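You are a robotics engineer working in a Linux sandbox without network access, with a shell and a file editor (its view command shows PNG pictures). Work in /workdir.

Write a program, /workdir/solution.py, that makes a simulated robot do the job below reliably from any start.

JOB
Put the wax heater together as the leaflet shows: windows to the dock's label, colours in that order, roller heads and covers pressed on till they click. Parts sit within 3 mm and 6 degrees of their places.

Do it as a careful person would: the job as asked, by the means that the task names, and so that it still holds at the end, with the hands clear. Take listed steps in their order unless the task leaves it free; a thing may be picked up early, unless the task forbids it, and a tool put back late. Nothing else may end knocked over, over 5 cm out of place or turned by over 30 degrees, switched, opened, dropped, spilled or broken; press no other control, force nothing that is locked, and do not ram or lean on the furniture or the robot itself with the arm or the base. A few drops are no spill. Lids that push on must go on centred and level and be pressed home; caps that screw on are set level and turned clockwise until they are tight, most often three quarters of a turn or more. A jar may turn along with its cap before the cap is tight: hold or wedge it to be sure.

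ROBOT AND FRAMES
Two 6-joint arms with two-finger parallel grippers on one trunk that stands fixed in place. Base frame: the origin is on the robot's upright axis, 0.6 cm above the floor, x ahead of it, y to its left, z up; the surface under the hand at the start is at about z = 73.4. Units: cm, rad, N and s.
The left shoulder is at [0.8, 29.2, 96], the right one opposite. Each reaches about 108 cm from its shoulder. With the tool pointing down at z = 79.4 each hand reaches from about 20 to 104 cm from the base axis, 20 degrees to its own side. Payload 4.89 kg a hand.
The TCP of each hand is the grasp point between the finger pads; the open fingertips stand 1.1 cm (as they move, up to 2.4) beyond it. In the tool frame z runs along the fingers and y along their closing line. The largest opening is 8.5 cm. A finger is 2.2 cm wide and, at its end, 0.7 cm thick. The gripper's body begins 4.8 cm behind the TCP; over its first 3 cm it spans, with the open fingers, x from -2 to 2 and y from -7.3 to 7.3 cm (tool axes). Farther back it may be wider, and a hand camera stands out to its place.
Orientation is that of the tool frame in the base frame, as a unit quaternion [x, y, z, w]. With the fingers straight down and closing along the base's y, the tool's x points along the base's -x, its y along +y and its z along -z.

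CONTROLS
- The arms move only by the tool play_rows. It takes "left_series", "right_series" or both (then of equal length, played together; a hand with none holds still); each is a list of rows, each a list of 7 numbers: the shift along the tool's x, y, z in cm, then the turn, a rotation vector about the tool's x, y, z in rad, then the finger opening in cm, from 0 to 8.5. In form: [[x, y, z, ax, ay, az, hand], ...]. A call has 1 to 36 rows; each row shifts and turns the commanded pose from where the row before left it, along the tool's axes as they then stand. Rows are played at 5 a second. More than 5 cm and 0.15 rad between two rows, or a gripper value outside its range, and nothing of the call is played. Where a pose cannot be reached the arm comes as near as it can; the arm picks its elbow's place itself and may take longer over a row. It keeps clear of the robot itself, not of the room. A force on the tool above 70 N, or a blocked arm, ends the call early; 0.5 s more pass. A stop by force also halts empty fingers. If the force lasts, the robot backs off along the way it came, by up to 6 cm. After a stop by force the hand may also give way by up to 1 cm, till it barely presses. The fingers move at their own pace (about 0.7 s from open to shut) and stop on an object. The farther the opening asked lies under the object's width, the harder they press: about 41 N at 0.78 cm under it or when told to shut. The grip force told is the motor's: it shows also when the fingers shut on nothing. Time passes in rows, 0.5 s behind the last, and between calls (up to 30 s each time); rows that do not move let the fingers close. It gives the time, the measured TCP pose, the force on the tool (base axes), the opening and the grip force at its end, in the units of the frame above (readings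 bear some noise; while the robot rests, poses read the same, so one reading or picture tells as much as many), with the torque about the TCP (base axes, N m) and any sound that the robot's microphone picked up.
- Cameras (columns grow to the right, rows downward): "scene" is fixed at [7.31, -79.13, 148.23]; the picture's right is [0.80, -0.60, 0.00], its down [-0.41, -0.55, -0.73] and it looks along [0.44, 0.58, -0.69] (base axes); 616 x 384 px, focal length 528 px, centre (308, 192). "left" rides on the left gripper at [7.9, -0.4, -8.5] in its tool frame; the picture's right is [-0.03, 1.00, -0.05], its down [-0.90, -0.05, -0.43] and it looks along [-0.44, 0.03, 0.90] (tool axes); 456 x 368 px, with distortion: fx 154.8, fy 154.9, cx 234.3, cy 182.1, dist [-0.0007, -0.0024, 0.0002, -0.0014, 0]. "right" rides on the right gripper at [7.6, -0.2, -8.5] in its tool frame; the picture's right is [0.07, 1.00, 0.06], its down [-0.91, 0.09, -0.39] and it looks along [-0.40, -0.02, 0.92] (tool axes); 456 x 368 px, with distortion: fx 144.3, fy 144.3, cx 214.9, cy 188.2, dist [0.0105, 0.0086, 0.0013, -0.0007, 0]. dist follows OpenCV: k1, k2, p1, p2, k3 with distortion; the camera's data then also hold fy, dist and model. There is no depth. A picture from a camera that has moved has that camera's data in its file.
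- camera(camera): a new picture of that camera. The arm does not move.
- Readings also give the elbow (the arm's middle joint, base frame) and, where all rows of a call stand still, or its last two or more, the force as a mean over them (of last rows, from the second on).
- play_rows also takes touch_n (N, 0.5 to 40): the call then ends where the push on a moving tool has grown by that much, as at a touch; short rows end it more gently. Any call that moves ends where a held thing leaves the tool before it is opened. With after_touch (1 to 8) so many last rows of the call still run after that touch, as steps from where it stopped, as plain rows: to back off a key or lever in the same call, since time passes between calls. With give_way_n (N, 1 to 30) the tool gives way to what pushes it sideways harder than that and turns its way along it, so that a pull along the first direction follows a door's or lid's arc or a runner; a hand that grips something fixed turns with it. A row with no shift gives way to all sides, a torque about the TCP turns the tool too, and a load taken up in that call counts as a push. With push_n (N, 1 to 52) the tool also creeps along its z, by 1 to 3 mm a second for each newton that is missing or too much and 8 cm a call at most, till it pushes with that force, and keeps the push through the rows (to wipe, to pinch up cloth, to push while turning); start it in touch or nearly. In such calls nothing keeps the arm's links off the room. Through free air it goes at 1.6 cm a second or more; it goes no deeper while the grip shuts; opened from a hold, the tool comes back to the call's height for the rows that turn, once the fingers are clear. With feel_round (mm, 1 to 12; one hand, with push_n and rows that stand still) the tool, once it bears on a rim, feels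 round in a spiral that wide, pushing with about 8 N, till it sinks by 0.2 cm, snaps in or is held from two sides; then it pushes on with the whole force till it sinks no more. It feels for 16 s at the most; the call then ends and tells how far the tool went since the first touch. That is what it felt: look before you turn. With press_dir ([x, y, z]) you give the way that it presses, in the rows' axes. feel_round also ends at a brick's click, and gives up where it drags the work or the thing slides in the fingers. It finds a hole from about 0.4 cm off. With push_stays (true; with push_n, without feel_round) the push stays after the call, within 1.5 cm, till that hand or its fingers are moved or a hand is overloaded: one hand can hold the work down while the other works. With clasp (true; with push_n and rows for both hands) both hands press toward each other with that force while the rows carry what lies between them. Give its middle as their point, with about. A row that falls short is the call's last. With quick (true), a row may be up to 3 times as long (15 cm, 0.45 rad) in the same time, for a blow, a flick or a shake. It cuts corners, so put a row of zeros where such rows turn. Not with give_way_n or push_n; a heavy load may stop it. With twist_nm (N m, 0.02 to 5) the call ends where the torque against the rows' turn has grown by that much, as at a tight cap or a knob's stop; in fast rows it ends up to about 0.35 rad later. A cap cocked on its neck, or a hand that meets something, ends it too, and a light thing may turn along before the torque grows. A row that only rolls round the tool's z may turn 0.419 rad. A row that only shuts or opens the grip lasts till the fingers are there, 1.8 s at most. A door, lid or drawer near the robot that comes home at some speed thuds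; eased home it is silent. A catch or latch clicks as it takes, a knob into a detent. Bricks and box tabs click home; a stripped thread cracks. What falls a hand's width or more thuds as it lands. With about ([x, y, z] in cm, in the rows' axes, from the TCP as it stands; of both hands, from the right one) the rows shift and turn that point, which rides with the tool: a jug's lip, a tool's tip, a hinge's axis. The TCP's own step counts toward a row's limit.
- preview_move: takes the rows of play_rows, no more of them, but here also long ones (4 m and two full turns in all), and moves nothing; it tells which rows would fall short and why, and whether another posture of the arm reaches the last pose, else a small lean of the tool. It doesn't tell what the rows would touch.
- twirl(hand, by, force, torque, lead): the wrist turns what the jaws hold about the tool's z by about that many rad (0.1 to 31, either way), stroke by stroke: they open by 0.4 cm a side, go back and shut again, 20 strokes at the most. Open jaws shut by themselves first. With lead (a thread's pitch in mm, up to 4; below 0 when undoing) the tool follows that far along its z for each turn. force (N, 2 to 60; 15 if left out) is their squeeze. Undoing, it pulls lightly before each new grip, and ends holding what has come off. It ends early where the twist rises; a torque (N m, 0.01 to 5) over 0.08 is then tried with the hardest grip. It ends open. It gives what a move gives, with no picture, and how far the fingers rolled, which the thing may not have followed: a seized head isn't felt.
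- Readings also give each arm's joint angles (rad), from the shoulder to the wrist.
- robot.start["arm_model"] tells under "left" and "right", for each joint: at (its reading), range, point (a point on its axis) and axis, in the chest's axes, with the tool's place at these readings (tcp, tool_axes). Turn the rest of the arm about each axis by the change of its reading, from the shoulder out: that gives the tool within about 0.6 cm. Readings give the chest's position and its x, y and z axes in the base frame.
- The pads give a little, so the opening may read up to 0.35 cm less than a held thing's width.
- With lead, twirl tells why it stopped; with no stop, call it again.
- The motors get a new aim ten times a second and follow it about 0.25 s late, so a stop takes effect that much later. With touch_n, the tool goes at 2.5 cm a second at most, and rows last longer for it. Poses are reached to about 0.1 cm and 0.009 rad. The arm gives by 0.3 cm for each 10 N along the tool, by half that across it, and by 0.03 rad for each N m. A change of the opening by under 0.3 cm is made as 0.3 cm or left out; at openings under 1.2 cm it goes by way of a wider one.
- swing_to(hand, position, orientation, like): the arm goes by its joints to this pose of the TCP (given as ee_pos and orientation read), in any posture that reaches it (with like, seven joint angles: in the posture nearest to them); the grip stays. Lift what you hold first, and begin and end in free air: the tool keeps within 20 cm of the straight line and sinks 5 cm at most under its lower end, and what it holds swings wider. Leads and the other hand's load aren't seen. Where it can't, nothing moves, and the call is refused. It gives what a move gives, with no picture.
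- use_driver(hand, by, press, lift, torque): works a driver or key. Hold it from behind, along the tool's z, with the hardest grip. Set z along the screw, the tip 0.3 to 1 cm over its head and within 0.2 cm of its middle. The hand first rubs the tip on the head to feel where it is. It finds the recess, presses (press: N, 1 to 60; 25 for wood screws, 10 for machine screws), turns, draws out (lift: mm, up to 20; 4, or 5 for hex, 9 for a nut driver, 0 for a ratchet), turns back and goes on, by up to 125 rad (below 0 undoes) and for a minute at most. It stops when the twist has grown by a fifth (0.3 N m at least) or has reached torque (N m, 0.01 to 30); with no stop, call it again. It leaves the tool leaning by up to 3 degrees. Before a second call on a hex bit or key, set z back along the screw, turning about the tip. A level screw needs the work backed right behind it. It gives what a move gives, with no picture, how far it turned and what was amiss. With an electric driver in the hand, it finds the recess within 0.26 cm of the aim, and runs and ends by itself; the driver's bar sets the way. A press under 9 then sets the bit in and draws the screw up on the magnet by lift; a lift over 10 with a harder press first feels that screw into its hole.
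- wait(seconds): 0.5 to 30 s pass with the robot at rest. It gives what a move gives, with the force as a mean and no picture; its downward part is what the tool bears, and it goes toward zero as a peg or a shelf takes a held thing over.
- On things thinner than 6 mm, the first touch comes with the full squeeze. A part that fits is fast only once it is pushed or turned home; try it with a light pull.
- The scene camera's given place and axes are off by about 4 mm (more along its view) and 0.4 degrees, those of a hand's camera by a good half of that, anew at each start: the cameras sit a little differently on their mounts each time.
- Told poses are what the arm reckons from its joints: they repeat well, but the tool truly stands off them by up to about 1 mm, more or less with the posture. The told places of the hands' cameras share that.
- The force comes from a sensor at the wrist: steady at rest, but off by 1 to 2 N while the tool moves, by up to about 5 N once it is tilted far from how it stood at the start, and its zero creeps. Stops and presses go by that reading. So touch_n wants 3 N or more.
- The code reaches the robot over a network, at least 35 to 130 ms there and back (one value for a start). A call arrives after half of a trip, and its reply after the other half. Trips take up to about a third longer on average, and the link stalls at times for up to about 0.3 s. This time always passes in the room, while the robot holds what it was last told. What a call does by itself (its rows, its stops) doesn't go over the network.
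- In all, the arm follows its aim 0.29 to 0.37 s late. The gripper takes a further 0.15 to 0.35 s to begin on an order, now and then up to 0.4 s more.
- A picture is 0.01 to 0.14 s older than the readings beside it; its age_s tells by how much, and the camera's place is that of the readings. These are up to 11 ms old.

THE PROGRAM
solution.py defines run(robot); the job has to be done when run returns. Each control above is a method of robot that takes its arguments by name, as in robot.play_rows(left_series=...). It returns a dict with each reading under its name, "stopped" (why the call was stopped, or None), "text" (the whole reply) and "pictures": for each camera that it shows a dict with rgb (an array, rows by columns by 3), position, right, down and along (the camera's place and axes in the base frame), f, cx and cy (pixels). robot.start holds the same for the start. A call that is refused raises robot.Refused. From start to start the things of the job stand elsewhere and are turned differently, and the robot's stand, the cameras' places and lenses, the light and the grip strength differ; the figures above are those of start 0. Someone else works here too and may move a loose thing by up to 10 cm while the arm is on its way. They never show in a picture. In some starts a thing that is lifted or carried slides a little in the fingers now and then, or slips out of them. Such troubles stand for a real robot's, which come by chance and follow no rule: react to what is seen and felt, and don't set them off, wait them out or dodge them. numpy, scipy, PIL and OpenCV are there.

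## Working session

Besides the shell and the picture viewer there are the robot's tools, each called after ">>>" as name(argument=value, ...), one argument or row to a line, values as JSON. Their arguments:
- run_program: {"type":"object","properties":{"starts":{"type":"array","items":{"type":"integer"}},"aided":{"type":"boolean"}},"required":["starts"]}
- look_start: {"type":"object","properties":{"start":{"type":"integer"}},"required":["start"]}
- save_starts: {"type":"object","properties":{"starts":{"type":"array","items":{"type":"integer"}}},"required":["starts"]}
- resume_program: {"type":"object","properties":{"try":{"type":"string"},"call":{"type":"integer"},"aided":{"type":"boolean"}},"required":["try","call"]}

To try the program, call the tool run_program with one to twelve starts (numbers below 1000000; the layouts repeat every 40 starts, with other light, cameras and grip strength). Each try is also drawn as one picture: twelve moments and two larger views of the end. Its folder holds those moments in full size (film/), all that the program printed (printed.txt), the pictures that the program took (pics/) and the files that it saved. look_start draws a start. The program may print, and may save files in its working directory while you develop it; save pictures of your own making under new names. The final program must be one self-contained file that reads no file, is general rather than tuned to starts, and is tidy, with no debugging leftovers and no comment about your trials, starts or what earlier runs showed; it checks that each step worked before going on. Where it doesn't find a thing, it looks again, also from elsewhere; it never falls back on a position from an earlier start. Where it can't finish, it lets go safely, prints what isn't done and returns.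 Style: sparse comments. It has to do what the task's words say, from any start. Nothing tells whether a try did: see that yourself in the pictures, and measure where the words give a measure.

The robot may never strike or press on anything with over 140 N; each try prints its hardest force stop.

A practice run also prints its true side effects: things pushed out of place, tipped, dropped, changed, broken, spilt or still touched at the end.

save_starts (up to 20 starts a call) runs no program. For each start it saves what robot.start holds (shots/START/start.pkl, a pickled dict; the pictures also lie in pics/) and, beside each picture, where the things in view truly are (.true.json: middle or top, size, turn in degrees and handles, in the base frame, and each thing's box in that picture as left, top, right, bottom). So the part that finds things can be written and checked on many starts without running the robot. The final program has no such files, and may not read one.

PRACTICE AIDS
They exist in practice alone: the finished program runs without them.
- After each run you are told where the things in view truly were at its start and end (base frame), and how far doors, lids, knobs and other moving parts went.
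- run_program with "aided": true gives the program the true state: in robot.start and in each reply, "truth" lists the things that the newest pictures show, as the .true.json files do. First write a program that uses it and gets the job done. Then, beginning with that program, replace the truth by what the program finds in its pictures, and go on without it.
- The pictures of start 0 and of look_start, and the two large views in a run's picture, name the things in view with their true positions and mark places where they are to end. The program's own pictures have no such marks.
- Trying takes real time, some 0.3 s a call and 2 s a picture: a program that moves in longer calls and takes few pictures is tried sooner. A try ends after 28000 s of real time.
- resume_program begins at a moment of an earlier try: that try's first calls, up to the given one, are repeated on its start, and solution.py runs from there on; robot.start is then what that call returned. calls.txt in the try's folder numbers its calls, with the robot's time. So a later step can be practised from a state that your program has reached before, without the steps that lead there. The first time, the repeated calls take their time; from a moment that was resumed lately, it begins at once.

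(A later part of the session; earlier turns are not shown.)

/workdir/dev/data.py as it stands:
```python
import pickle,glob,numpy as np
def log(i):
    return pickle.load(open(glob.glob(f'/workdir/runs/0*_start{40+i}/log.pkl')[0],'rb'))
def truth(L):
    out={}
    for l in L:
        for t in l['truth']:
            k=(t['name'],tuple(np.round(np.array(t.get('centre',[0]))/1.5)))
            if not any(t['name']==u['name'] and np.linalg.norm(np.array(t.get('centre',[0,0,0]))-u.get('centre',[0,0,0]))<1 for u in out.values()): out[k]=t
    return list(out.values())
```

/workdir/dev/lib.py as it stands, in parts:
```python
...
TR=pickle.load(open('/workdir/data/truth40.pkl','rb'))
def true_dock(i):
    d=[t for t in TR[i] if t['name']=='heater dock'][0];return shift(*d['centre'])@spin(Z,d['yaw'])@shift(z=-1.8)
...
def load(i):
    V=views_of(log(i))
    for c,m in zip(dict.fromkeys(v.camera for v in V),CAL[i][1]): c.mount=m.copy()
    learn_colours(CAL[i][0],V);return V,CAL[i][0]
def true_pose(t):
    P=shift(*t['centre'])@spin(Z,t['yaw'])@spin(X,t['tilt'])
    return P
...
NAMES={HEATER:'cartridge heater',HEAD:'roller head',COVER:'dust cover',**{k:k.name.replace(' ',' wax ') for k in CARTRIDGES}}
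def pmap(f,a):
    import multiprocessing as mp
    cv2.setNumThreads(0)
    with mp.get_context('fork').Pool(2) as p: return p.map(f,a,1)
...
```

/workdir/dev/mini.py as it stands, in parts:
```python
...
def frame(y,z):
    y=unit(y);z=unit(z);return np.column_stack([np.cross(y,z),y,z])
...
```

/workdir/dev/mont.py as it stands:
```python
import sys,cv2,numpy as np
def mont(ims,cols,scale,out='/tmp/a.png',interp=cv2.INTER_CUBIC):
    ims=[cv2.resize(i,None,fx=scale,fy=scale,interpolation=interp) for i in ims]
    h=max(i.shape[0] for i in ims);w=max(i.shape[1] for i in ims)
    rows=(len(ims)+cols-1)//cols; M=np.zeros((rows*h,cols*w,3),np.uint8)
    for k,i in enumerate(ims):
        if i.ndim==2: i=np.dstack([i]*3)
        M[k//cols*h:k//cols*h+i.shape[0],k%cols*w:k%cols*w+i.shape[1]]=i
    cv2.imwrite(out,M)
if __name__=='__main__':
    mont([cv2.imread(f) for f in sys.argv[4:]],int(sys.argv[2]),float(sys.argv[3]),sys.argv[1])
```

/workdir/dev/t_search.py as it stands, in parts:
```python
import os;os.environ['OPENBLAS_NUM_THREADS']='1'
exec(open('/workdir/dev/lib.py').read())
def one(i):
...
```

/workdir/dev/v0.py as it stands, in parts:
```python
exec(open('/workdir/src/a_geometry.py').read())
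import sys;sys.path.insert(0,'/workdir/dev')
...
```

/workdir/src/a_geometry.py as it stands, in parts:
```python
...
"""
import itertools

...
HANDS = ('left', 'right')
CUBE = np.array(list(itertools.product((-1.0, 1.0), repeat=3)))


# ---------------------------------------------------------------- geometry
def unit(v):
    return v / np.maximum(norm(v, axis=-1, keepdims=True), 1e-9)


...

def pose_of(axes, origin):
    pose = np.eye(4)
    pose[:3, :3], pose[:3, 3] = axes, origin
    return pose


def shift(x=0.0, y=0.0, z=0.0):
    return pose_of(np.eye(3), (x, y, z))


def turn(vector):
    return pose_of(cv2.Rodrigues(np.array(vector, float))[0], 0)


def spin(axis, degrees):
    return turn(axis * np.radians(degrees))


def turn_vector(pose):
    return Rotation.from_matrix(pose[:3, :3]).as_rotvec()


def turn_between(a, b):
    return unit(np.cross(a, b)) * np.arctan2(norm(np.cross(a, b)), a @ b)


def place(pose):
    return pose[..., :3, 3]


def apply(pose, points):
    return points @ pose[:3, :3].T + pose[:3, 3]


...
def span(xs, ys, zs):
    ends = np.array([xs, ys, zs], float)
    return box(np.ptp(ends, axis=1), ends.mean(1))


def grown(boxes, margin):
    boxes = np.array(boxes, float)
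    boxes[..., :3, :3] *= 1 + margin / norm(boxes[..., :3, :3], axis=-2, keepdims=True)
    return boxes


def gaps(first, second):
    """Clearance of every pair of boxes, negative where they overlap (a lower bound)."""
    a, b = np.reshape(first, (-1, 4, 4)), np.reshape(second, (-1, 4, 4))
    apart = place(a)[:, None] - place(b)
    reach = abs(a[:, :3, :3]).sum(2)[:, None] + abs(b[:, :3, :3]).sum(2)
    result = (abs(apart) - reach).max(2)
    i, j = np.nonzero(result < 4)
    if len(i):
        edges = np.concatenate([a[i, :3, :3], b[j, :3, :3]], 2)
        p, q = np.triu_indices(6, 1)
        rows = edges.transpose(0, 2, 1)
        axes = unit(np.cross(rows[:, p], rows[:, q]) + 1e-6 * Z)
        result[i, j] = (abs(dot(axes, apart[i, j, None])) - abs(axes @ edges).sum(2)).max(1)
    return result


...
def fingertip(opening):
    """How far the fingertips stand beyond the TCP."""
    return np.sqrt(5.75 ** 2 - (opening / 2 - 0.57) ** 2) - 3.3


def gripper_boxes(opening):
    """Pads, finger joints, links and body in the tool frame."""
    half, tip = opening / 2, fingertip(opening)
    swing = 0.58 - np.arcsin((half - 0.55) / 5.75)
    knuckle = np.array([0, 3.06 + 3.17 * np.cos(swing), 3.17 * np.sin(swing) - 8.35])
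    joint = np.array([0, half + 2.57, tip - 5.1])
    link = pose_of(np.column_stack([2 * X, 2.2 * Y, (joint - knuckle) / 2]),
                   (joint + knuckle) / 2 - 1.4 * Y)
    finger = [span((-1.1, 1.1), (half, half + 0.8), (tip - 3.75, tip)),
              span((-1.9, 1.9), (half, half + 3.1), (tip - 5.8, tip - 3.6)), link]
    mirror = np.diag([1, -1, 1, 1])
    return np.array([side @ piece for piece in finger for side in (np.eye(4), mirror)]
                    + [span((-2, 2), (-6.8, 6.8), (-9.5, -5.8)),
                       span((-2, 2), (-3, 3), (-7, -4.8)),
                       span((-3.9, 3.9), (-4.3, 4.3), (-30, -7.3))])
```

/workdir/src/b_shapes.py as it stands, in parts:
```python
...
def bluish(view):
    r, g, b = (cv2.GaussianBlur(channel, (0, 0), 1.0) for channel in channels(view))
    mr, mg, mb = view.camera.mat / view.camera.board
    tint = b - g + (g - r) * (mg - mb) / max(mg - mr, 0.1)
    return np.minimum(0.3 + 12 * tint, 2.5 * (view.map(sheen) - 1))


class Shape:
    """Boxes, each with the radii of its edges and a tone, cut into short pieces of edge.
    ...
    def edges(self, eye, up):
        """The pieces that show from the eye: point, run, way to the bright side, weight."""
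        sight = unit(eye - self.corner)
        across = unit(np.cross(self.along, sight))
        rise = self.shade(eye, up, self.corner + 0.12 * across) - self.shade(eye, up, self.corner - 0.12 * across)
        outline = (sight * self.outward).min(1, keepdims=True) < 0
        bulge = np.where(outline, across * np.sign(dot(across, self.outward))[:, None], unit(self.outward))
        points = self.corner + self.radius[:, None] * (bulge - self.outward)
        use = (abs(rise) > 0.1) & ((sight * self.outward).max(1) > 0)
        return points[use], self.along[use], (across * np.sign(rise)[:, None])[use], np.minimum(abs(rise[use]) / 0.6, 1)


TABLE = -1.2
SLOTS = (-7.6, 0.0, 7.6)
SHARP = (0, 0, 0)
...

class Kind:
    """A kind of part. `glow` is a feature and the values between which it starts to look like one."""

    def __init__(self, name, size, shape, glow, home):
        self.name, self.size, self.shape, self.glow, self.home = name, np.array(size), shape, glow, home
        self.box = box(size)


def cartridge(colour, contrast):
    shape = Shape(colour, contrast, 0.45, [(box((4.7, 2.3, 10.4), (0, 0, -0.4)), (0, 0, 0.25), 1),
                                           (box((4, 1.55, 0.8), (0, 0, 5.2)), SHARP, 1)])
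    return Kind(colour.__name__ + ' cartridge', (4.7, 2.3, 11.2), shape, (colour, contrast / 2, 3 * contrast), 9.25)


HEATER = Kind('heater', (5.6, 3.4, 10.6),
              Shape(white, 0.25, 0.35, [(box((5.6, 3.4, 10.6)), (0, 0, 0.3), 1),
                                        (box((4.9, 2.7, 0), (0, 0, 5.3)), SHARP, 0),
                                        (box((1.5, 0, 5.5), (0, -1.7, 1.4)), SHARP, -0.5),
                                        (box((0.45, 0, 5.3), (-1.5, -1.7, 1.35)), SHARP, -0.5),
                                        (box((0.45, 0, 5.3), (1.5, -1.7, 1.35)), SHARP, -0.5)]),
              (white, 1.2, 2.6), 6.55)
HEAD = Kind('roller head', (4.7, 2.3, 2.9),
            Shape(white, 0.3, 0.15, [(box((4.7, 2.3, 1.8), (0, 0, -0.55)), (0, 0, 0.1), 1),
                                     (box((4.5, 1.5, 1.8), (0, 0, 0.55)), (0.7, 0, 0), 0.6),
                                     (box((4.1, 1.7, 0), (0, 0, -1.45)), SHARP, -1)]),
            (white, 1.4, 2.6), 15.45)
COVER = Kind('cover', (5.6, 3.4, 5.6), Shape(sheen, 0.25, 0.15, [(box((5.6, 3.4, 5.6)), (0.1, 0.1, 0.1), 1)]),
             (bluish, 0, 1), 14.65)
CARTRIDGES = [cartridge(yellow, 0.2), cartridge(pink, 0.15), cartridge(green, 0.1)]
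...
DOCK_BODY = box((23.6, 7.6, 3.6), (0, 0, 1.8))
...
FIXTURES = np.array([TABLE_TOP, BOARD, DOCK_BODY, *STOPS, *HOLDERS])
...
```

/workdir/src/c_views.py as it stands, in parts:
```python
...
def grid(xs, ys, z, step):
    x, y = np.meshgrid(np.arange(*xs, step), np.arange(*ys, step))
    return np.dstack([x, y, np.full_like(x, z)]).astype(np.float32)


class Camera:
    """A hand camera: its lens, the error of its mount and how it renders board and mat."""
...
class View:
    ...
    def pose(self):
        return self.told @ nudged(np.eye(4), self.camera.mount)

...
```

View /tmp/m.png

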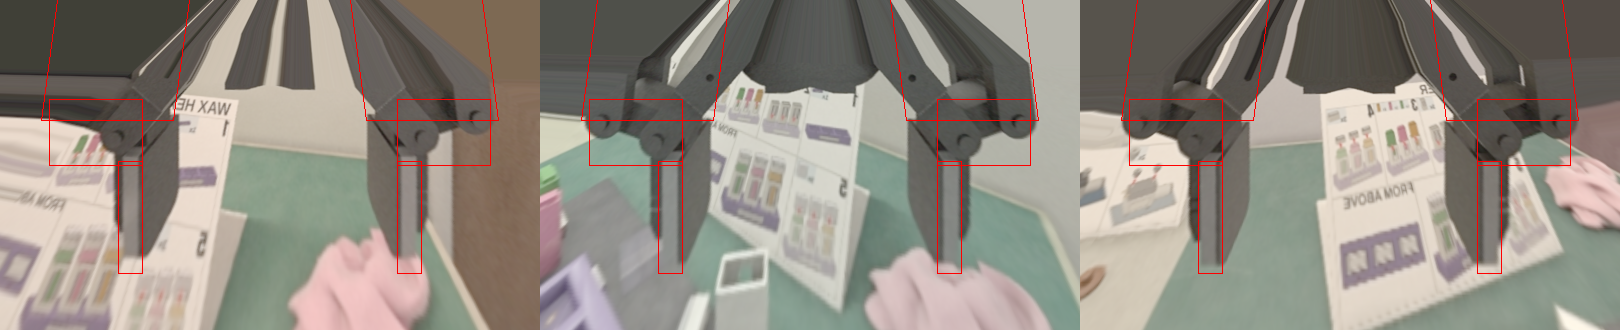

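```bash
cd /workdir && python3 - <<'E'
s=open('src/a_geometry.py').read()
s=s.replace("""              span((-1.9, 1.9), (half, half + 3.1), (tip - 5.8, tip - 3.6)), link]""","""              span((-0.8, 0.8), (half, half + 1.3), (tip - 4.5, tip - 1.0)),
              span((-1.9, 1.9), (half, half + 3.1), (tip - 5.8, tip - 3.9)), link]""").replace('"""Pads, finger joints, links and body in the tool frame."""','"""Pads, their backs, finger joints, links and body in the tool frame."""')
s=s.replace('''def pose_of(''','''def cross(a, b):
    return a[..., [1, 2, 0]] * b[..., [2, 0, 1]] - a[..., [2, 0, 1]] * b[..., [1, 2, 0]]


def pose_of(''').replace('np.cross','cross')
s=s.replace('''def grown(''','''def rod(start, end, side, radius):
    run = (end - start) / 2
    return pose_of(np.column_stack([run + radius * unit(run), radius * side, radius * unit(cross(run, side))]),
                   start + run)


def grown(''').replace("        p, q = np.triu_indices(6, 1)\n","").replace("rows[:, p], rows[:, q]","rows[:, PAIRS[0]], rows[:, PAIRS[1]]").replace("repeat=3)))\n","repeat=3)))\nPAIRS = np.triu_indices(6, 1)\n")
s=s.replace('''def apply(''','''def tilt(tool):
    return np.arccos(np.clip(-tool[2, 2], -1, 1))


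def apply(''')
open('src/a_geometry.py','w').write(s)
for f in('b_shapes','d_edges'):
    s=open(f'src/{f}.py').read().replace('np.cross','cross').replace("np.minimum(0.3 + 12 * tint, 2.5 * (view.map(sheen) - 1))","np.minimum(0.7 + 10 * tint, 1.5 * (view.map(sheen) - 0.9))");open(f'src/{f}.py','w').write(s)
E
cat > src/f_arms.py <<'E'


# ---------------------------------------------------------------- arms

TRUNK = np.array([span((-20, 17), (-58, 58), (60, 81))]
                 + [box((17, 17, 26), (6, y, 92)) for y in (-42, 42)])
OPEN = 8.5


class Arm:
    """Where one arm's links are for a pose of its tool, and how it gets from pose to pose."""

    def __init__(self, hand, eye):
        self.hand, self.eye = hand, eye
        self.sign = 1 if hand == 'left' else -1
        self.base, self.offset = np.array([6, 42 * self.sign, 96.0]), -13.4 * self.sign
        self.park = shift(42, 58 * self.sign, 112) @ spin(Z, 23 * self.sign) @ spin(Y, 180)
        self.grippers = {}

    def gripper(self, opening):
        if opening not in self.grippers:
            camera = box((8.6, 5.6, 7.4), self.eye + (-0.8, 0, -2.1))
            self.grippers[opening] = np.array([*gripper_boxes(opening), camera])
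        return self.grippers[opening]

    def wrist(self, origin, z):
        """The wrist's centre, the normal of the arm's plane and the middle wrist axis."""
        centre = origin - 24.2 * z
        dx, dy, _ = centre - self.base
        pan = np.arctan2(dy, dx) - np.arcsin(self.offset / max(np.hypot(dx, dy), 13.4))
        normal = np.array([-np.sin(pan), np.cos(pan), 0])
        return centre, normal, cross(z, normal)

    def roll(self, tool):
        zero = -self.wrist(place(tool), tool[:3, 2])[2]
        return np.arctan2(-zero @ tool[:3, 1], zero @ tool[:3, 0])

    def stretch(self, tool):
        """Distance from shoulder to wrist; infinite where the arm can't take the pose."""
        centre, normal, axis = self.wrist(place(tool), tool[:3, 2])
        out = centre - self.offset * normal - 10 * unit(axis) - self.base
        fine = (norm(axis) > 0.4 and abs(self.roll(tool)) < 2.95 and norm(out) < 79.7
                and out @ cross(normal, Z) > 14 and norm((centre - self.base)[:2]) > 24)
        return norm(out) if fine else np.inf

    def links(self, tool):
        """Boxes of the two wrist housings, the forearm and the upper arm."""
        centre, normal, axis = self.wrist(place(tool), tool[:3, 2])
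        knee = centre - 10 * unit(axis)
        end = knee - self.offset * normal
        out = end - self.base
        along = (norm(out) ** 2 + 42.5 ** 2 - 39.2 ** 2) / (2 * norm(out))
        elbow = self.base + along * unit(out) + np.sqrt(max(42.5 ** 2 - along ** 2, 0)) * cross(unit(out), normal)
        return np.array([rod(centre, knee, normal, 4.3), rod(knee, end, unit(axis), 5),
                         rod(end, elbow, normal, 5), shift(*self.offset * normal) @ rod(elbow, self.base, normal, 6)])

    def clearance(self, tool, opening, obstacles, load=None):
        """The least room around fingers, arm and load; coarse parts count as nearer."""
        if not np.isfinite(self.stretch(tool)):
            return -np.inf
        gripper, links = tool @ self.gripper(opening), self.links(tool)
        room = gaps([*gripper, *links, gripper[0] if load is None else tool @ load], obstacles).min(1)
        return min(room[:6].min(), room[6:-5].min() - 0.4, room[-5:-1].min() - 1, room[-1],
                   gaps(gripper[-4:], links[2:]).min() - 1)

    def between(self, start, goal, share):
        """A pose on the straight way, with the wrist rolling within its range."""
        origin = place(start) + share * (place(goal) - place(start))
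        z = turn(share * turn_between(start[:3, 2], goal[:3, 2]))[:3, :3] @ start[:3, 2]
        roll = self.roll(start) + share * (self.roll(goal) - self.roll(start))
        x = turn(z * roll)[:3, :3] @ -unit(self.wrist(origin, z)[2])
        return pose_of(np.column_stack([x, cross(z, x), z]), origin)

    def length(self, start, goal):
        """About how many rows a leg takes at full speed."""
        turning = np.hypot(self.roll(goal) - self.roll(start), norm(turn_between(start[:3, 2], goal[:3, 2])))
        return max(norm(place(goal) - place(start)) / 4.5, turning / 0.14)

    def route(self, start, goal, opening, obstacles, load=None):
        """Waypoints of the lowest free way between two poses, or None."""
        def room(tool):
            return self.clearance(tool, opening, obstacles, load)

        def free(a, b, least):
            shares = np.linspace(0, 1, int(1.5 * self.length(a, b)) + 2)[1:]
            return all(room(self.between(a, b, share)) > least for share in shares)

        def raised(tool, height):
            rises = np.arange(max(height - tool[2, 3], 0), 0, -1.5)
            return next((shift(z=z) @ tool for z in rises if np.isfinite(self.stretch(shift(z=z) @ tool))), tool)

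        ends = min(room(start) - 0.3, room(goal) - 0.3, 0.2)
        for least, inward in ((2.0, 0), (2.0, 1), (0.8, 0), (0.8, 1)):
            for height in min(start[2, 3], goal[2, 3]) + np.arange(0, 31, 3):
                way = [raised(start, height), raised(goal, height)]
                if inward:
                    middle = self.between(*way, 0.5)
                    middle[:2, 3] = (middle[:2, 3] + (45, 0)) / 2
                    middle[2, 3] = max(middle[2, 3], height)
                    way.insert(1, middle)
                if (min(map(room, way)) > least and all(free(a, b, least) for a, b in zip(way, way[1:]))
                        and free(start, way[0], ends) and free(goal, way[-1], ends)):
                    return [*way, goal]
        return None


class Trouble(Exception):
    """A step did not work out."""


class Rig:
    """The robot's controls, in poses."""

    def __init__(self, robot):
        self.robot, self.state = robot, robot.start
        self.arms, self.cameras, self.asked = [], {}, dict.fromkeys(HANDS, OPEN)
        for hand in HANDS:
            picture = self.robot.camera(camera=hand)['pictures'][hand]
            self.cameras[hand] = Camera(picture)
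            self.arms.append(Arm(hand, apply(inv(self.tool(hand)), np.array(picture['position']))))

    def tool(self, hand):
        axes = Rotation.from_quat(self.state[hand + '_orientation']).as_matrix()
        return pose_of(axes, self.state[hand + '_ee_pos'])

    def opening(self, hand):
        return float(np.clip(self.state[hand + '_opening'], 0, OPEN))

    def look(self, hand):
        picture = self.robot.camera(camera=hand)['pictures'][hand]
        return View(self.cameras[hand], picture, self.tool(hand), self.opening(hand))

    def play(self, hand, steps, **options):
        """Play rows of shifts and turns; gives why they stopped, or None."""
        rows = [[*map(float, step), float(self.asked[hand])] for step in steps]
        for first in range(0, len(rows), 36):
            self.state = self.robot.play_rows(**{hand + '_series': rows[first:first + 36]}, **options)
            if self.state['stopped']:
                break
        return self.state['stopped']

    def grip(self, hand, opening):
        self.asked[hand] = opening
        self.play(hand, np.zeros((1, 6)))
        return self.opening(hand)

    def legs(self, arm, waypoints):
        """Rows for each leg of a way, easing in and out."""
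        start = self.tool(arm.hand)
        for goal in waypoints:
            if arm.length(start, goal) < 0.005:
                continue
            for count in itertools.count(int(arm.length(start, goal)) + 3):
                pace = np.minimum(np.minimum(np.arange(count), np.arange(count)[::-1]) + 0.7, 2.5)
                poses = [start] + [arm.between(start, goal, share) for share in pace.cumsum() / pace.sum()]
                steps = np.array([np.r_[place(step), turn_vector(step)] for step in inv(poses[:-1]) @ poses[1:]])
                if norm(steps[:, :3], axis=1).max() < 4.9 and norm(steps[:, 3:], axis=1).max() < 0.148:
                    break
                if count > 150:
                    raise Trouble('the wrist would have to flip over')
            yield list(steps)
            start = goal

    def follow(self, arm, waypoints):
        """Move through free air, and check that the tool arrived."""
        steps = sum(self.legs(arm, waypoints), [])
        for _ in range(3):
            stopped = self.play(arm.hand, steps + [np.zeros(6)])
            if stopped:
                raise Trouble(stopped)
            left = arm.length(self.tool(arm.hand), waypoints[-1])
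            if left < 0.2 and norm(place(self.tool(arm.hand)) - place(waypoints[-1])) < 0.25:
                return
            if left > 2:
                break
            steps = sum(self.legs(arm, waypoints[-1:]), [])
        raise Trouble('the arm fell short')

    def probe(self, hand, goal, force, step=0.4):
        """Move straight and slowly until the goal or a touch; tells whether it touched."""
        move = inv(self.tool(hand)) @ goal
        count = min(int(norm(place(move)) / step) + 1, 36)
        return bool(self.play(hand, [np.r_[place(move), turn_vector(move)] / count] * count, touch_n=force))

    def press(self, hand, force, rows=5, **options):
        """Push straight down; tells whether something snapped in."""
        down = [float(v) for v in -self.tool(hand)[2, :3]]
        self.play(hand, np.zeros((rows, 6)), push_n=force, press_dir=down, **options)
        return any('snap' in line or 'click' in line
                   for line in self.state['text'].splitlines() if 'heard' in line)
E
cat > src/g_plan.py <<'E'


# ---------------------------------------------------------------- planning

class Grasp:
    """The tool's pose in a part's frame: closing along one of its axes, leaning about that axis."""

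    def __init__(self, kind, axis, degrees, flip, height, depth):
        closing = np.eye(3)[axis]
        z = spin(closing, degrees)[:3, :3] @ -(Y if axis == 2 else Z)
        self.axis, self.width = axis, float(kind.size[axis])
        tip = height * Z + depth * z
        axes = np.column_stack([cross(flip * closing, z), flip * closing, z])
        self.pose = pose_of(axes, tip - fingertip(self.width) * z)
        pad = tip + grid((-1, 1.1), (-3.65, 0), 0, 0.2)[..., [0, 2, 1]].reshape(-1, 3) @ axes.T
        touching = pad[(abs(pad) < kind.size / 2 - 0.1).all(1)]
        self.area = 0.04 * len(touching)
        self.centre = touching.sum(0) / max(len(touching), 1)
        self.cost = 3 / min(self.area + 0.01, 4.5) + 0.6 * norm(self.centre[:2]) + (0.3, 0, 1.5)[axis]


@functools.cache
def grasps(kind):
    heights = {HEAD: (-0.15,), COVER: (0, 0.8, 1.5), HEATER: (-3.6, 0, 3.7)}.get(kind, (-4, 0, 3.9))
    options = itertools.product(range(3), np.arange(0, 360, 7.5), (-1, 1), heights, (1.1, 0.7, 0.3, -0.1, -0.5))
    found = (Grasp(kind, *option) for option in options if kind.size[option[0]] < 7)
    return [grasp for grasp in found if grasp.area > 1.8]


class Part:
    def __init__(self, kind, pose):
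        self.kind, self.pose, self.slot = kind, pose, None

    @property
    def box(self):
        return self.pose @ self.kind.box


class Transfer:
    """How one arm takes a part from its pose to a goal."""

    def __init__(self, cost, arm, grasp, goal, before, after):
        self.cost, self.arm, self.grasp, self.goal = cost, arm, grasp, goal
        self.before, self.after = before, after


def approach(arm, tool, width, obstacles, slacks, rise):
    """Cost and opening for coming straight down to a grasp, or None. Table and board come first."""
    stretch = max(arm.stretch(tool), arm.stretch(shift(z=rise) @ tool))
    if not np.isfinite(stretch) or arm.clearance(tool, width, obstacles) < 0.28:
        return None
    options = []
    for slack in slacks:
        if arm.clearance(tool, width + slack, obstacles[:2]) > 0.28:
            room = min(arm.clearance(tool, width + slack, obstacles[2:]), slack / 2)
            options.append((room, width + slack))
    room, opening = max(options, default=(0, 0))
    for height in (1.5, 3.5, 6, 9, 13):
        if room < 0.25:
            return None
        if np.isfinite(arm.stretch(shift(z=height) @ tool)):
            room = min(room, arm.clearance(shift(z=height) @ tool, opening, obstacles[2:]))
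    return (0.4 / room + 0.1 * max(stretch - 74, 0), opening) if room >= 0.25 else None


def transfers(arms, kind, pose, goals, obstacles, rise, limit=np.inf, enough=0.0):
    """Yields ways to bring a part to one of the goals, cheapest first."""
    rough = []
    for grasp in grasps(kind):
        picking = -pose[2, :3] @ grasp.pose[:3, 2]
        for goal in goals if picking > 0.42 else ():
            placing = -goal[2, :3] @ grasp.pose[:3, 2]
            if placing > 0.2 and min(pose[2, :3] @ grasp.centre, goal[2, :3] @ grasp.centre) > -0.3:
                leaning = np.arccos(min(picking, 1)) ** 2 + np.arccos(min(placing, 1)) ** 3
                rough.append((grasp.cost + leaning, len(rough), grasp, goal))
    ready, picks = [], {}
    for cost, _, grasp, goal in sorted(rough):
        while ready and ready[0].cost < cost + 1.5 + enough:
            yield ready.pop(0)
        if cost > limit:
            break
        for arm in arms:
            if (arm, grasp) not in picks:
                clear = gaps(grasp.pose @ arm.gripper(grasp.width)[6:], kind.box).min() > 0.3
                picks[arm, grasp] = clear and approach(arm, pose @ grasp.pose, grasp.width, obstacles,
                                                       (2.0, 1.4, 0.9), 9)
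            pick = picks[arm, grasp]
            put = pick and approach(arm, goal @ grasp.pose, grasp.width, obstacles, (1.4, 0.7), rise)
            if put:
                rolling = abs(arm.roll(pose @ grasp.pose) - arm.roll(goal @ grasp.pose))
                ready.append(Transfer(cost + pick[0] + put[0] + 0.05 * rolling, arm, grasp, goal, pick[1], put[1]))
                ready.sort(key=lambda transfer: transfer.cost)
    yield from ready


class Bench:
    """What is known of the things on the table."""

    def __init__(self, arms, dock, leaflet):
        self.arms, self.dock, self.parts = arms, dock, []
        towel, other_job = span((-53, -22), (16, 40), (TABLE, 7)), span((64, 120), (-25, 60), (TABLE, 27))
        self.fixed = [*dock @ FIXTURES, leaflet, dock @ towel, dock @ other_job, *TRUNK]

    def loose(self, kind=None):
        return [part for part in self.parts if part.slot is None and kind in (None, part.kind)]

    def others(self, part=None):
        return [other.box for other in self.parts if other is not part]

    def obstacles(self, part=None):
        return np.array([*self.fixed, *self.others(part)])

    def seats(self, kind, slot):
        seat = self.dock @ shift(SLOTS[slot], 0, kind.home)
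        return [seat] if kind is HEATER else [seat, seat @ spin(Z, 180)]

    def later(self, part):
        """The obstacles there will be when the part's turn has come."""
        stacks = [self.dock @ span((x - 2.8, x + 2.8), (-1.7, 1.7), (0, part.kind.mouth + 0.6)) for x in SLOTS]
        staying = [other.box for other in self.loose() if other is not part and other.kind.step >= part.kind.step]
        return np.array([*self.fixed, *stacks, *staying])

    def to_seat(self, part, slot, pose=None, **options):
        kind = part.kind
        rise = kind.mouth + 2 - (kind.home - kind.size[2] / 2)
        return transfers(self.arms, kind, part.pose if pose is None else pose, self.seats(kind, slot),
                         self.obstacles(part), rise, **options)

    def free_spots(self, part):
        """Level places with the most room around them, as x and y in the dock's frame."""
        things = inv(self.dock) @ self.obstacles(part)[2:]
        spots = []
        for x, y in itertools.product(np.arange(-24, 19, 3.0), np.arange(-16, 6, 2.5)):
            room = gaps(box((1, 1, 20), (x, y, 10)), things).min()
            if room > 5:
                spots.append((0.04 * np.hypot(x, 2 * (y + 14)) - 0.5 * min(room, 9), x, y))
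        chosen = []
        for _, x, y in sorted(spots):
            if all(np.hypot(x - u, y - v) > 7 for u, v in chosen):
                chosen.append((x, y))
        return chosen[:5]

    def to_free_spot(self, part, slot):
        """Yields ways to set a part down where it can well be taken to its seat."""
        kind, obstacles = part.kind, self.obstacles(part)
        lying = [spin(X, 90 * (1 if part.pose[2, 1] > 0 else -1))]
        rests = [np.eye(4)] + lying if kind.size[2] > 7 else lying + [np.eye(4)]
        spots = self.free_spots(part)
        for limit, rest, (x, y) in itertools.product((3.6, np.inf, None), rests, spots):
            for degrees in (0, 30, -30, 180, 90, -90):
                height = abs(rest[2, :3]) @ kind.size / 2
                goal = self.dock @ shift(x, y, height) @ spin(Z, degrees) @ rest
                if limit is None or next(self.to_seat(part, slot, goal, limit=limit, enough=9), None):
                    yield from itertools.islice(transfers(self.arms, kind, part.pose, [goal], obstacles, 6), 1)
E
sed -i 's/^import itertools/import functools\nimport itertools/' src/a_geometry.py
python3 - <<'E'
s=open('/workdir/src/b_shapes.py').read()
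a=s.index('class Kind');b=s.index('def cartridge')
s=s[:a]+'''class Kind:
    """A kind of part.

    `glow` is a feature with the values between which it starts to look like one.
    Seated, its middle is `home` above the board; its foot enters the seat at `mouth`.
    """

    def __init__(self, name, size, shape, glow, step, home, mouth):
        self.name, self.size, self.box, self.shape, self.glow = name, np.array(size), box(size), shape, glow
        self.step, self.home, self.mouth = step, home, mouth


'''+s[b:]
s=s.replace("3 * contrast), 9.25)","3 * contrast),\n                step=1, home=9.25, mouth=11.85)").replace("2.6), 6.55)","2.6), step=0, home=6.55, mouth=3.6)").replace("2.6), 15.45)","2.6), step=2, home=15.45, mouth=14.85)").replace("1), 14.65)","1), step=3, home=14.65, mouth=16.9)")
open('/workdir/src/b_shapes.py','w').write(s)
E
cat > dev/t_plan.py <<'E'
import os;os.environ['OPENBLAS_NUM_THREADS']='1'
exec(open('/workdir/dev/lib.py').read())
R=pickle.load(open('/workdir/data/R.pkl','rb'))
def one(i):
    d=true_dock(i);lf=[t for t in TR[i] if 'leaflet' in t['name']][0]
    arms=[Arm(h,np.array([8,0,-8.4])) for h in HANDS]
    B=Bench(arms,d,true_pose(lf)@pose_of([[24,0,0],[0,10,6],[0,0,14.5]],(0,5,1.25)))
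    for k in NAMES:
        for t in TR[i]:
            if t['name']==NAMES[k]:
                P=true_pose(t)
                if t['tilt'] and (k.step<2 or t['tilt']!=90):
                    Q=min([r[9] for r in R if r[0]==i and r[1]==k.name],key=lambda p:norm(place(p)-place(P)))
                    if k.step<2:P=Q
                    elif k is COVER:P=Q@pose_of((inv(Q)@P)[:3,:3].round(),0)
                B.parts.append(Part(k,P))
    out=f'{i}:';t0=time.time()
    for step in range(4):
        for slot in (1,0,2):
            k=(HEATER,CARTRIDGES[slot],HEAD,COVER)[step]
            o=[(next(B.to_seat(p,slot),None),p) for p in B.loose(k)];ok=[a for a in o if a[0]]
            if not ok:
                p=o[0][1];t=next(B.to_free_spot(p,slot),None);out+=' [%d,%d]'%tuple(place(inv(d)@p.pose)[:2])
                if t: p.pose=t.goal;out+='via'+'xyz'[t.grasp.axis];ok=[(next(B.to_seat(p,slot),None),p)]
            t,p=min(ok,key=lambda a:a[0].cost) if ok and ok[0][0] else (None,p)
            out+=' '+(f"{t.arm.hand[0]}{'xyz'[t.grasp.axis]}{np.degrees(tilt(p.pose@t.grasp.pose)):.0f}/{np.degrees(tilt(t.goal@t.grasp.pose)):.0f}" if t else 'FAIL')
            p.slot=slot;p.pose=B.seats(k,slot)[0]
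        out+=' |'
    return out+' %.0fs'%(time.time()-t0)
t0=time.time();[grasps(k) for k in NAMES];print(time.time()-t0,[len(grasps(k)) for k in NAMES])
print('\n'.join(pmap(one,[int(a) for a in sys.argv[1:]] or range(40))).replace('y0/0',''))
E
cp /tmp/R.pkl data/R.pkl; time python3 dev/t_plan.py 0 1 2 4 10 18 20 26
```

```text
1.2018957138061523 [2880, 1316, 4300, 2752, 2752, 2752]
Still running in the background as job /tmp/bash_jobs.1000/afd17f5e6e22 (pid 3300).
```

```bash
kill -- -$(cat /tmp/bash_jobs.1000/afd17f5e6e22/pid); cd /workdir && sed -i 's/t=next(B.to_free_spot(p,slot),None);/t=None if os.environ.get("NOVIA") else next(B.to_free_spot(p,slot),None);/' dev/t_plan.py && time NOVIA=1 timeout 300 python3 dev/t_plan.py 0 1 2 4 10 18
```

```text
1.3743481636047363 [2880, 1316, 4300, 2752, 2752, 2752]
0: [-6,8] FAIL [-27,6] FAIL [-33,0] FAIL | [24,2] FAIL [28,-12] FAIL [24,-15] FAIL | [-12,-12] FAIL [-20,-10] FAIL [-27,-16] FAIL | [16,-19] FAIL [31,-19] FAIL [6,-14] FAIL | 6s
1: [-20,5] FAIL [-22,-10] FAIL [-29,0] FAIL | [26,-2] FAIL [24,2] FAIL [32,-16] FAIL | [0,7] FAIL [-32,-15] FAIL [14,-1] FAIL | [-8,-17] FAIL [9,-11] FAIL [-13,-10] FAIL | 5s
2: [0,-21] FAIL [-12,9] FAIL [-34,0] FAIL | [36,2] FAIL [38,-3] FAIL [41,-19] FAIL | [-29,-12] FAIL [18,3] FAIL [-27,9] FAIL | [-13,-14] FAIL [7,-16] FAIL [21,9] FAIL | 6s
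4: [-36,-13] FAIL [-26,-17] FAIL [-33,0] FAIL | [24,1] FAIL [34,-7] FAIL [39,2] FAIL | [-23,-10] FAIL [-21,-2] FAIL [-7,9] FAIL | [16,0] FAIL [-14,-18] FAIL [10,-13] FAIL | 5s
10: [-17,2] FAIL [-8,-13] FAIL [-33,-3] FAIL | [26,-2] FAIL [16,0] FAIL [24,2] FAIL | [-19,-5] FAIL [-25,-20] FAIL [-29,-10] FAIL | [18,-5] FAIL [1,-18] FAIL [-16,-18] FAIL | 5s
18: [-34,-3] FAIL [-25,-11] FAIL [-25,-2] FAIL | [24,2] FAIL [40,-10] FAIL [38,4] FAIL | [-25,-17] FAIL [-1,-18] FAIL [-20,9] FAIL | [14,7] FAIL [7,-17] FAIL [15,-14] FAIL | 5s
real	0m18.712s
user	0m32.184s
sys	0m0.131s
```

```bash
cd /workdir && cat > /tmp/t2.py <<'E'
exec(open('/workdir/dev/lib.py').read())
a=Arm('left',np.array([8,0,-8.4]));T=shift(55.55,7.3,106.58)@spin(Y,180)
print(a.stretch(T),a.roll(T),a.wrist(place(T),T[:3,2]));print(place(a.links(T)));print(gaps((T@a.gripper(5.))[-4:],a.links(T)[2:]))
print(gaps(box((1,1,1)),box((1,1,1),(2,0,0))))
E
python3 /tmp/t2.py
```

```text
60.079911368676555 -0.38755969404967683 (array([ 55.55,   7.3 , 130.78]), array([0.38, 0.93, 0.  ]), array([ 0.93, -0.38,  0.  ]))
[[ 50.92   9.19 130.78]
 [ 48.82  17.28 130.78]
 [ 33.46  30.79 134.  ]
 [  5.71  27.64 116.61]]
[[ 8.95 34.05]
 [11.45 34.05]
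 [ 5.08 32.15]
 [ 6.58 24.55]]
[[1.]]
```

```bash
cd /workdir && python3 - <<'E'
s=open('src/f_arms.py').read()
s=s.replace("[*gripper, *links, gripper[0]","[*gripper, *links[:3], gripper[0]").replace("room[6:-5].min() - 0.4, room[-5:-1]","room[6:-4].min() - 0.4, room[-4:-1]")
open('src/f_arms.py','w').write(s)
E
time NOVIA=1 timeout 550 python3 dev/t_plan.py
```

```text
1.3471949100494385 [2880, 1316, 4300, 2752, 2752, 2752]
0: l l l | r rx0/0 l | [-12,-12] FAIL [-20,-10] FAIL [-27,-16] FAIL | lx36/38 rx45/45 rx23/67 | 3s
1: l l ly8/8 | rx8/8 rx15/15 rx8/8 | lx60/30 [-32,-15] FAIL [14,-1] FAIL | rx52/38 rx38/53 rx15/75 | 2s
2: l l l | [36,2] FAIL [38,-3] FAIL rx23/68 | [-29,-12] FAIL [18,3] FAIL [-27,9] FAIL | l lx60/30 rx15/75 | 2s
3: l l l | r r r | [-2,9] FAIL [-11,-16] FAIL [-10,9] FAIL | rx45/45 rx45/45 [15,-6] FAIL | 2s
4: r l lx45/45 | r l [39,2] FAIL | lx60/30 [-23,-10] FAIL [-7,9] FAIL | lx38/53 lx38/53 [16,0] FAIL | 3s
5: l l l | ry15/15 lx15/15 r | lx60/30 [9,6] FAIL [-28,-13] FAIL | rx45/45 lx38/53 lx23/67 | 2s
6: r l r | r r r | [-34,-11] FAIL [-19,8] FAIL [-17,-16] FAIL | rx30/60 [18,0] FAIL [3,9] FAIL | 3s
7: l l r | [37,3] FAIL r r | [-25,8] FAIL [15,-23] FAIL [7,10] FAIL | rx23/67 [17,1] FAIL [17,-7] FAIL | 2s
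8: r l r | r r r | [-24,10] FAIL [-4,8] FAIL [-28,-22] FAIL | rx38/53 [29,-11] FAIL [9,8] FAIL | 3s
9: r r l | r r l | [-27,-9] FAIL [-9,-17] FAIL [5,9] FAIL | l lx23/67 rx30/60 | 3s
10: l l ly8/8 | rx15/15 ly22/22 ry8/8 | [-19,-5] FAIL [-25,-20] FAIL [-29,-10] FAIL | lx30/60 lx30/60 rx15/75 | 3s
11: l r r | r [39,-2] FAIL l | lx60/30 [-5,-12] FAIL [-13,-7] FAIL | lx23/67 lx15/75 [17,-2] FAIL | 3s
12: r l l | l r r | [-1,-20] FAIL [-32,-17] FAIL [-15,-1] FAIL | lx45/45 rx38/53 rx41/60 | 2s
13: l l l | r [39,-7] FAIL r | [-16,0] FAIL [-20,8] FAIL [-28,7] FAIL | rx38/53 [13,7] FAIL [-7,7] FAIL | 2s
14: r l r | r r l | [-1,7] FAIL [-22,-1] FAIL [-32,-11] FAIL | rx45/45 lx38/53 rx29/53 | 2s
15: r l r | r r r | lx60/30 lx60/30 [15,-17] FAIL | rx38/53 rx30/60 rx15/75 | 3s
16: l l ly8/8 | r ry15/15 r | lx60/30 rx60/30 [-9,7] FAIL | rx30/60 [4,8] FAIL [13,11] FAIL | 3s
17: l r r | r r r | [0,8] FAIL [17,-4] FAIL [-20,8] FAIL | lx45/45 lx38/53 rx38/53 | 3s
18: r l r | r rx23/67 [38,4] FAIL | [-25,-17] FAIL [-1,-18] FAIL [-20,9] FAIL | rx45/45 rx45/45 [14,7] FAIL | 2s
19: l l l | r l r | l [-24,9] FAIL [-34,-13] FAIL | rx45/45 rx38/53 lx23/75 | 2s
20: r l [-38,-18] FAIL | [38,1] FAIL r l | [-20,-10] FAIL [-4,-14] FAIL [-7,10] FAIL | lx45/45 rx45/45 [10,9] FAIL | 3s
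21: l l ly8/8 | ry8/8 [39,-8] FAIL rx30/60 | rx60/30 rx60/30 [-20,-3] FAIL | lx45/45 rx38/53 rx38/53 | 3s
22: l l l | r r r | lx60/30 lx60/30 [-13,9] FAIL | rx45/45 rx45/45 rx30/60 | 2s
23: l r ly60/30 | r [37,1] FAIL rx30/60 | [-4,-19] FAIL [19,-5] FAIL [-32,-10] FAIL | lx45/45 rx38/53 rx38/53 | 3s
24: r l ly52/38 | [38,0] FAIL r l | [-28,8] FAIL [-24,-13] FAIL [-17,9] FAIL | lx38/53 lx23/67 [-2,8] FAIL | 3s
25: r l l | r [39,-6] FAIL r | [11,-11] FAIL [-31,-16] FAIL [-7,8] FAIL | rx45/45 lx45/45 [5,8] FAIL | 3s
26: l l lx60/30 | rx0/0 r r | lx60/30 [-14,-9] FAIL [-20,-8] FAIL | lx45/45 rx36/53 [29,-20] FAIL | 4s
27: l l ly45/45 | r [38,0] FAIL r | [-17,-5] FAIL [12,8] FAIL [-10,-15] FAIL | rx45/45 lx38/53 lx38/53 | 3s
28: r r l | l r r | lx60/30 [17,-17] FAIL [-15,8] FAIL | lx38/53 rx23/67 rx23/67 | 2s
29: l r l | r r r | [-15,-20] FAIL [-5,-14] FAIL [-15,8] FAIL | lx38/53 lx23/67 [16,0] FAIL | 3s
30: l l [-38,-7] FAIL | [39,6] FAIL r l | [-25,9] FAIL [12,-6] FAIL [-19,7] FAIL | rx45/45 rx30/60 rx15/75 | 5s
31: r l l | r r r | lx60/30 [-4,7] FAIL [-11,7] FAIL | rx26/53 rx38/53 rx45/45 | 2s
32: l l ly8/8 | rx8/8 rx15/15 [38,-13] FAIL | [9,-8] FAIL [-2,-15] FAIL [-17,-3] FAIL | lx45/45 [9,10] FAIL [16,1] FAIL | 3s
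33: r l r | r r rx22/67 | [-29,9] FAIL [-27,-17] FAIL [10,10] FAIL | rx23/67 [17,1] FAIL [-1,8] FAIL | 3s
34: r l l | r l r | [-25,7] FAIL [-7,10] FAIL [-17,9] FAIL | lx38/53 lx30/60 rx30/60 | 3s
35: r l ly8/8 | ry8/8 [40,-12] FAIL r | [-7,9] FAIL [5,-15] FAIL [-24,9] FAIL | rx45/45 rx15/75 [17,0] FAIL | 2s
36: l l l | [39,-3] FAIL l l | lx60/30 [0,-18] FAIL [-31,-8] FAIL | rx45/45 rx38/53 [-3,10] FAIL | 2s
37: l l ry23/23 | r ry8/8 r | lx60/30 [1,-14] FAIL [12,-18] FAIL | lx30/60 lx38/53 [4,7] FAIL | 4s
38: r l l | r l l | [-8,-13] FAIL [-8,10] FAIL [-16,-6] FAIL | lx45/45 lx38/53 lx23/75 | 3s
39: l r rx30/60 | r r r | [7,-12] FAIL [-12,-11] FAIL [-6,10] FAIL | rx38/53 lx23/67 rx23/67 | 4s
real	0m58.358s
user	1m46.152s
sys	0m0.099s
```

```bash
cd /workdir && python3 - <<'E'
s=open('src/g_plan.py').read()
s=s.replace("touching = pad[(abs(pad) < kind.size / 2 - 0.1).all(1)]","touching = pad[(abs(pad - place(kind.body)) < np.diag(kind.body)[:3] - 0.1).all(1)]")
s=s.replace("HEAD: (-0.15,)","HEAD: (-0.2, 0.05)").replace("(-4, 0, 3.9))","(-4, 0, 3.8, 4.05))")
s=s.replace("        return self.pose @ self.kind.box\n","        return self.pose @ (self.kind.box if self.slot is None else self.kind.body)\n")
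a=s.index('        spots = self.free_spots(part)')
s=s[:a]+'''        spots = self.free_spots(part)
        for limit, rest in itertools.product((3.6, np.inf, None), rests):
            height = abs(rest[2, :3]) @ kind.size / 2
            goals = [self.dock @ shift(x, y, height) @ spin(Z, degrees) @ rest
                     for x, y in spots for degrees in (0, 40, -40, 90, -90, 180)]
            if limit:
                goals = [goal for goal in goals if next(self.to_seat(part, slot, goal, limit=limit, enough=9), None)]
            yield from transfers(self.arms, kind, part.pose, goals, obstacles, 6, enough=0.5)

    def gets_shut_in(self, part):
        """Whether the stacks on the dock will leave too little room to take this part."""
        obstacles = self.later(part)
        if gaps(part.box, self.dock @ DOCK_BODY).min() > 8:
            return False
        for grasp in sorted(grasps(part.kind), key=lambda grasp: grasp.cost):
            tool = part.pose @ grasp.pose
            if grasp.axis < 2 and grasp.area > 2.5 and tilt(tool) < 0.8:
                for arm in self.arms:
                    way = approach(arm, tool, grasp.width, obstacles, (1.4,), 9)
                    if way and way[0] < 0.9:
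                        return False
        return True
'''
s=s.replace("return chosen[:5]","return chosen[:3]")
open('src/g_plan.py','w').write(s)
s=open('src/b_shapes.py').read()
s=s.replace("glow, step, home, mouth):","glow, step, home, mouth, body=None):").replace("self.mouth = step, home, mouth\n","self.mouth = step, home, mouth\n        self.body = self.box if body is None else body\n")
s=s.replace('''    shape = Shape(colour, contrast, 0.45, [(box((4.7, 2.3, 10.4), (0, 0, -0.4)), (0, 0, 0.25), 1),
                                           (box((4, 1.55, 0.8), (0, 0, 5.2)), SHARP, 1)])''','''    body, neck = box((4.7, 2.3, 10.4), (0, 0, -0.4)), box((4, 1.55, 0.8), (0, 0, 5.2))
    shape = Shape(colour, contrast, 0.45, [(body, (0, 0, 0.25), 1), (neck, SHARP, 1)])''').replace("mouth=11.85)","mouth=11.85, body=body)")
open('src/b_shapes.py','w').write(s)
s=open('dev/t_plan.py').read()
s=s.replace("    for step in range(4):","""    for p in B.loose():
        if B.gets_shut_in(p):
            t=next(B.to_free_spot(p,1),None);out+=' pre%s[%d,%d]'%(p.kind.name[0],*place(inv(d)@p.pose)[:2])+('xyz'[t.grasp.axis] if t else 'FAIL')
            if t:p.pose=t.goal
    for step in range(4):""")
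open('dev/t_plan.py','w').write(s)
E
time timeout 550 python3 dev/t_plan.py
```

```text
1.7958405017852783 [2880, 2628, 4300, 3452, 3452, 3452]
0: l l l | r rx0/0 l | rx38/53 lx38/53 rx15/75 | lx36/38 rx45/45 rx23/67 | 3s
1: prer[0,7]x l l ly8/8 | rx8/8 rx15/15 rx8/8 | rx30/60 [-32,-15]viaz lx52/38 [14,-1]viax rx30/60 | rx52/38 rx38/53 rx15/75 | 10s
2: prer[18,3]FAIL l l l | [36,2] FAIL [38,-3]viax lx30/60 rx23/68 | lx45/45 lx15/75 [18,3] FAIL | l lx60/30 rx15/75 | 33s
3: l l l | r r r | lx45/45 lx30/60 [-2,9]viax rx38/53 | rx45/45 rx45/45 [15,-6]viax lx38/53 | 7s
4: prec[16,0]z r l lx45/45 | r r [39,2] FAIL | rx38/53 lx52/38 rx23/68 | lx45/45 lx38/53 rx23/68 | 5s
5: prer[9,6]x l l l | ry15/15 lx15/15 r | lx38/53 lx38/53 lx52/38 | rx45/45 lx38/53 lx23/67 | 5s
6: prec[18,0]z prec[3,9]x r l r | r r r | rx30/60 rx38/53 [-19,8]viax rx30/60 | rx45/45 rx23/68 rx23/68 | 10s
7: prec[17,-7]x l l r | [37,3]viax lx30/60 r r | lx23/67 lx23/67 rx15/75 | lx45/45 rx23/67 [17,1]viax rx45/45 | 11s
8: prer[-4,8]x r l r | r r r | lx38/53 lx38/53 rx45/45 | rx38/53 [29,-11]viax lx45/45 [9,8]viax lx38/53 | 8s
9: r r l | r r l | rx38/53 lx23/67 [5,9]viax rx30/60 | l lx23/67 rx30/60 | 7s
10: l l ly8/8 | rx15/15 ly22/22 ry8/8 | lx38/53 lx38/53 lx38/53 | lx30/60 lx30/60 rx15/75 | 4s
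11: l r r | r [39,-2]viax lx30/60 l | lx52/38 rx45/45 [-13,-7]viax lx45/45 | lx23/67 lx15/75 [17,-2]viax lx45/45 | 17s
12: r l l | l r r | lx38/53 lx23/67 [-32,-17]viax rx45/45 | lx45/45 rx38/53 rx41/60 | 5s
13: prer[-16,0]x l l l | r [39,-7]viax l r | lx30/60 lx23/67 rx23/67 | rx38/53 [13,7]viax lx38/53 [-7,7]viax lx38/53 | 11s
14: r l r | r r l | lx23/68 lx15/75 [-32,-11]viax rx38/53 | rx45/45 lx38/53 rx29/53 | 5s
15: r l r | r r r | lx38/53 rx38/53 rx30/60 | rx38/53 rx30/60 rx15/75 | 3s
16: prer[-9,7]x prec[4,8]x prec[13,11]FAIL l l ly8/8 | r ry15/15 r | lx38/53 rx38/53 rx52/38 | lx45/45 rx30/60 [13,11]viaz rx45/45 | 7s
17: prer[0,8]x l r r | r r r | lx45/45 lx30/60 [17,-4]viax rx45/45 | lx45/45 lx38/53 rx38/53 | 7s
18: prec[14,7]x r l r | r rx23/67 [38,4] FAIL | rx38/53 rx30/60 rx38/53 | rx45/45 rx45/45 rx45/45 | 9s
19: l l l | r l r | l [-24,9]viaz rx45/45 [-34,-13]viax lx52/38 | rx45/45 rx38/53 lx23/75 | 6s
20: prer[-20,-10]x prec[10,9]FAIL r l [-38,-18] FAIL | [38,1] FAIL r l | rx38/53 lx38/53 [-7,10]viax rx45/45 | lx45/45 rx45/45 [10,9]viax rx45/45 | 9s
21: l l ly8/8 | ry8/8 [39,-8]viax lx30/60 rx22/67 | rx52/38 rx52/38 lx15/75 | lx45/45 rx38/53 rx38/53 | 6s
22: prer[-13,9]x l l l | r r r | lx30/60 lx52/38 lx52/38 | rx45/45 rx45/45 rx30/60 | 4s
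23: l r ly60/30 | r [37,1]viax l rx23/68 | rx30/60 rx45/45 [-32,-10]viaz rx45/45 | lx45/45 rx38/53 rx38/53 | 7s
24: prec[-2,8]z r l ly52/38 | [38,0]viax r r l | lx23/67 lx30/60 [-24,-13]viax rx38/53 | lx38/53 lx38/53 [10,8]viax lx38/53 | 15s
25: r l l | r [39,-6]viax l r | rx23/67 [-31,-16]viax rx30/60 [-7,8]viax rx30/60 | rx45/45 lx45/45 [5,8]viax rx45/45 | 11s
26: l l lx60/30 | rx0/0 r r | lx52/38 lx45/45 rx45/45 | lx45/45 rx36/53 [29,-20]viax lx45/45 | 6s
27: l l ly45/45 | r [38,0]viax lx30/60 r | rx45/45 lx30/60 rx38/53 | rx45/45 lx38/53 lx38/53 | 10s
28: r r l | l r r | lx53/38 [17,-17]viax rx30/60 [-15,8]viax rx30/60 | lx38/53 rx23/67 rx23/67 | 7s
29: l r l | r r r | rx45/45 lx23/67 [-15,8]viax lx45/45 | lx38/53 lx23/67 [16,0]viax lx38/53 | 7s
30: l l [-38,-7]viax l | [39,6]viax rx30/60 r l | rx30/60 [-25,9]viax lx45/45 [12,-6]viax rx45/45 | rx45/45 rx30/60 rx15/75 | 15s
31: prer[-4,7]x prer[-11,7]z r l l | r r r | lx52/38 rx45/45 rx30/60 | rx26/53 rx38/53 rx45/45 | 5s
32: prer[9,-8]x prec[9,10]FAIL l l ly8/8 | rx8/8 rx15/15 [38,-13]viax ly15/15 | lx30/60 rx52/38 [-17,-3]viax rx52/38 | lx45/45 [9,10] FAIL [16,1]viax rx45/45 | 16s
33: prec[-1,8]x r l r | r r rx22/67 | rx38/53 rx38/53 [10,10]viax rx45/45 | rx38/53 rx23/67 [17,1]viax rx45/45 | 11s
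34: r l l | r l r | lx30/60 lx23/67 [-17,9]viax lx45/45 | lx38/53 lx30/60 rx30/60 | 5s
35: prec[17,0]x r l ly8/8 | ry8/8 [40,-12]viax r r | rx30/60 [-7,9]viax lx45/45 [-24,9]viax lx45/45 | lx45/45 rx45/45 rx15/75 | 8s
36: l l l | [39,-3]viax lx30/60 l l | lx60/30 lx11/60 rx38/53 | rx45/45 rx38/53 [-3,10]viax rx45/45 | 9s
37: prec[4,7]x l l ry23/23 | r ry8/8 r | rx38/53 lx38/53 rx30/60 | rx38/53 lx38/53 rx30/60 | 5s
38: prer[-8,10]x r l l | r l l | rx45/45 rx45/45 [-16,-6]viax lx30/60 | lx45/45 lx38/53 lx23/75 | 7s
39: prer[-6,10]z l r rx30/60 | r r r | rx30/60 lx23/67 [-21,-1]viax rx30/60 | rx38/53 lx23/67 rx23/67 | 7s
real	2m54.927s
user	5m27.243s
sys	0m0.192s
```

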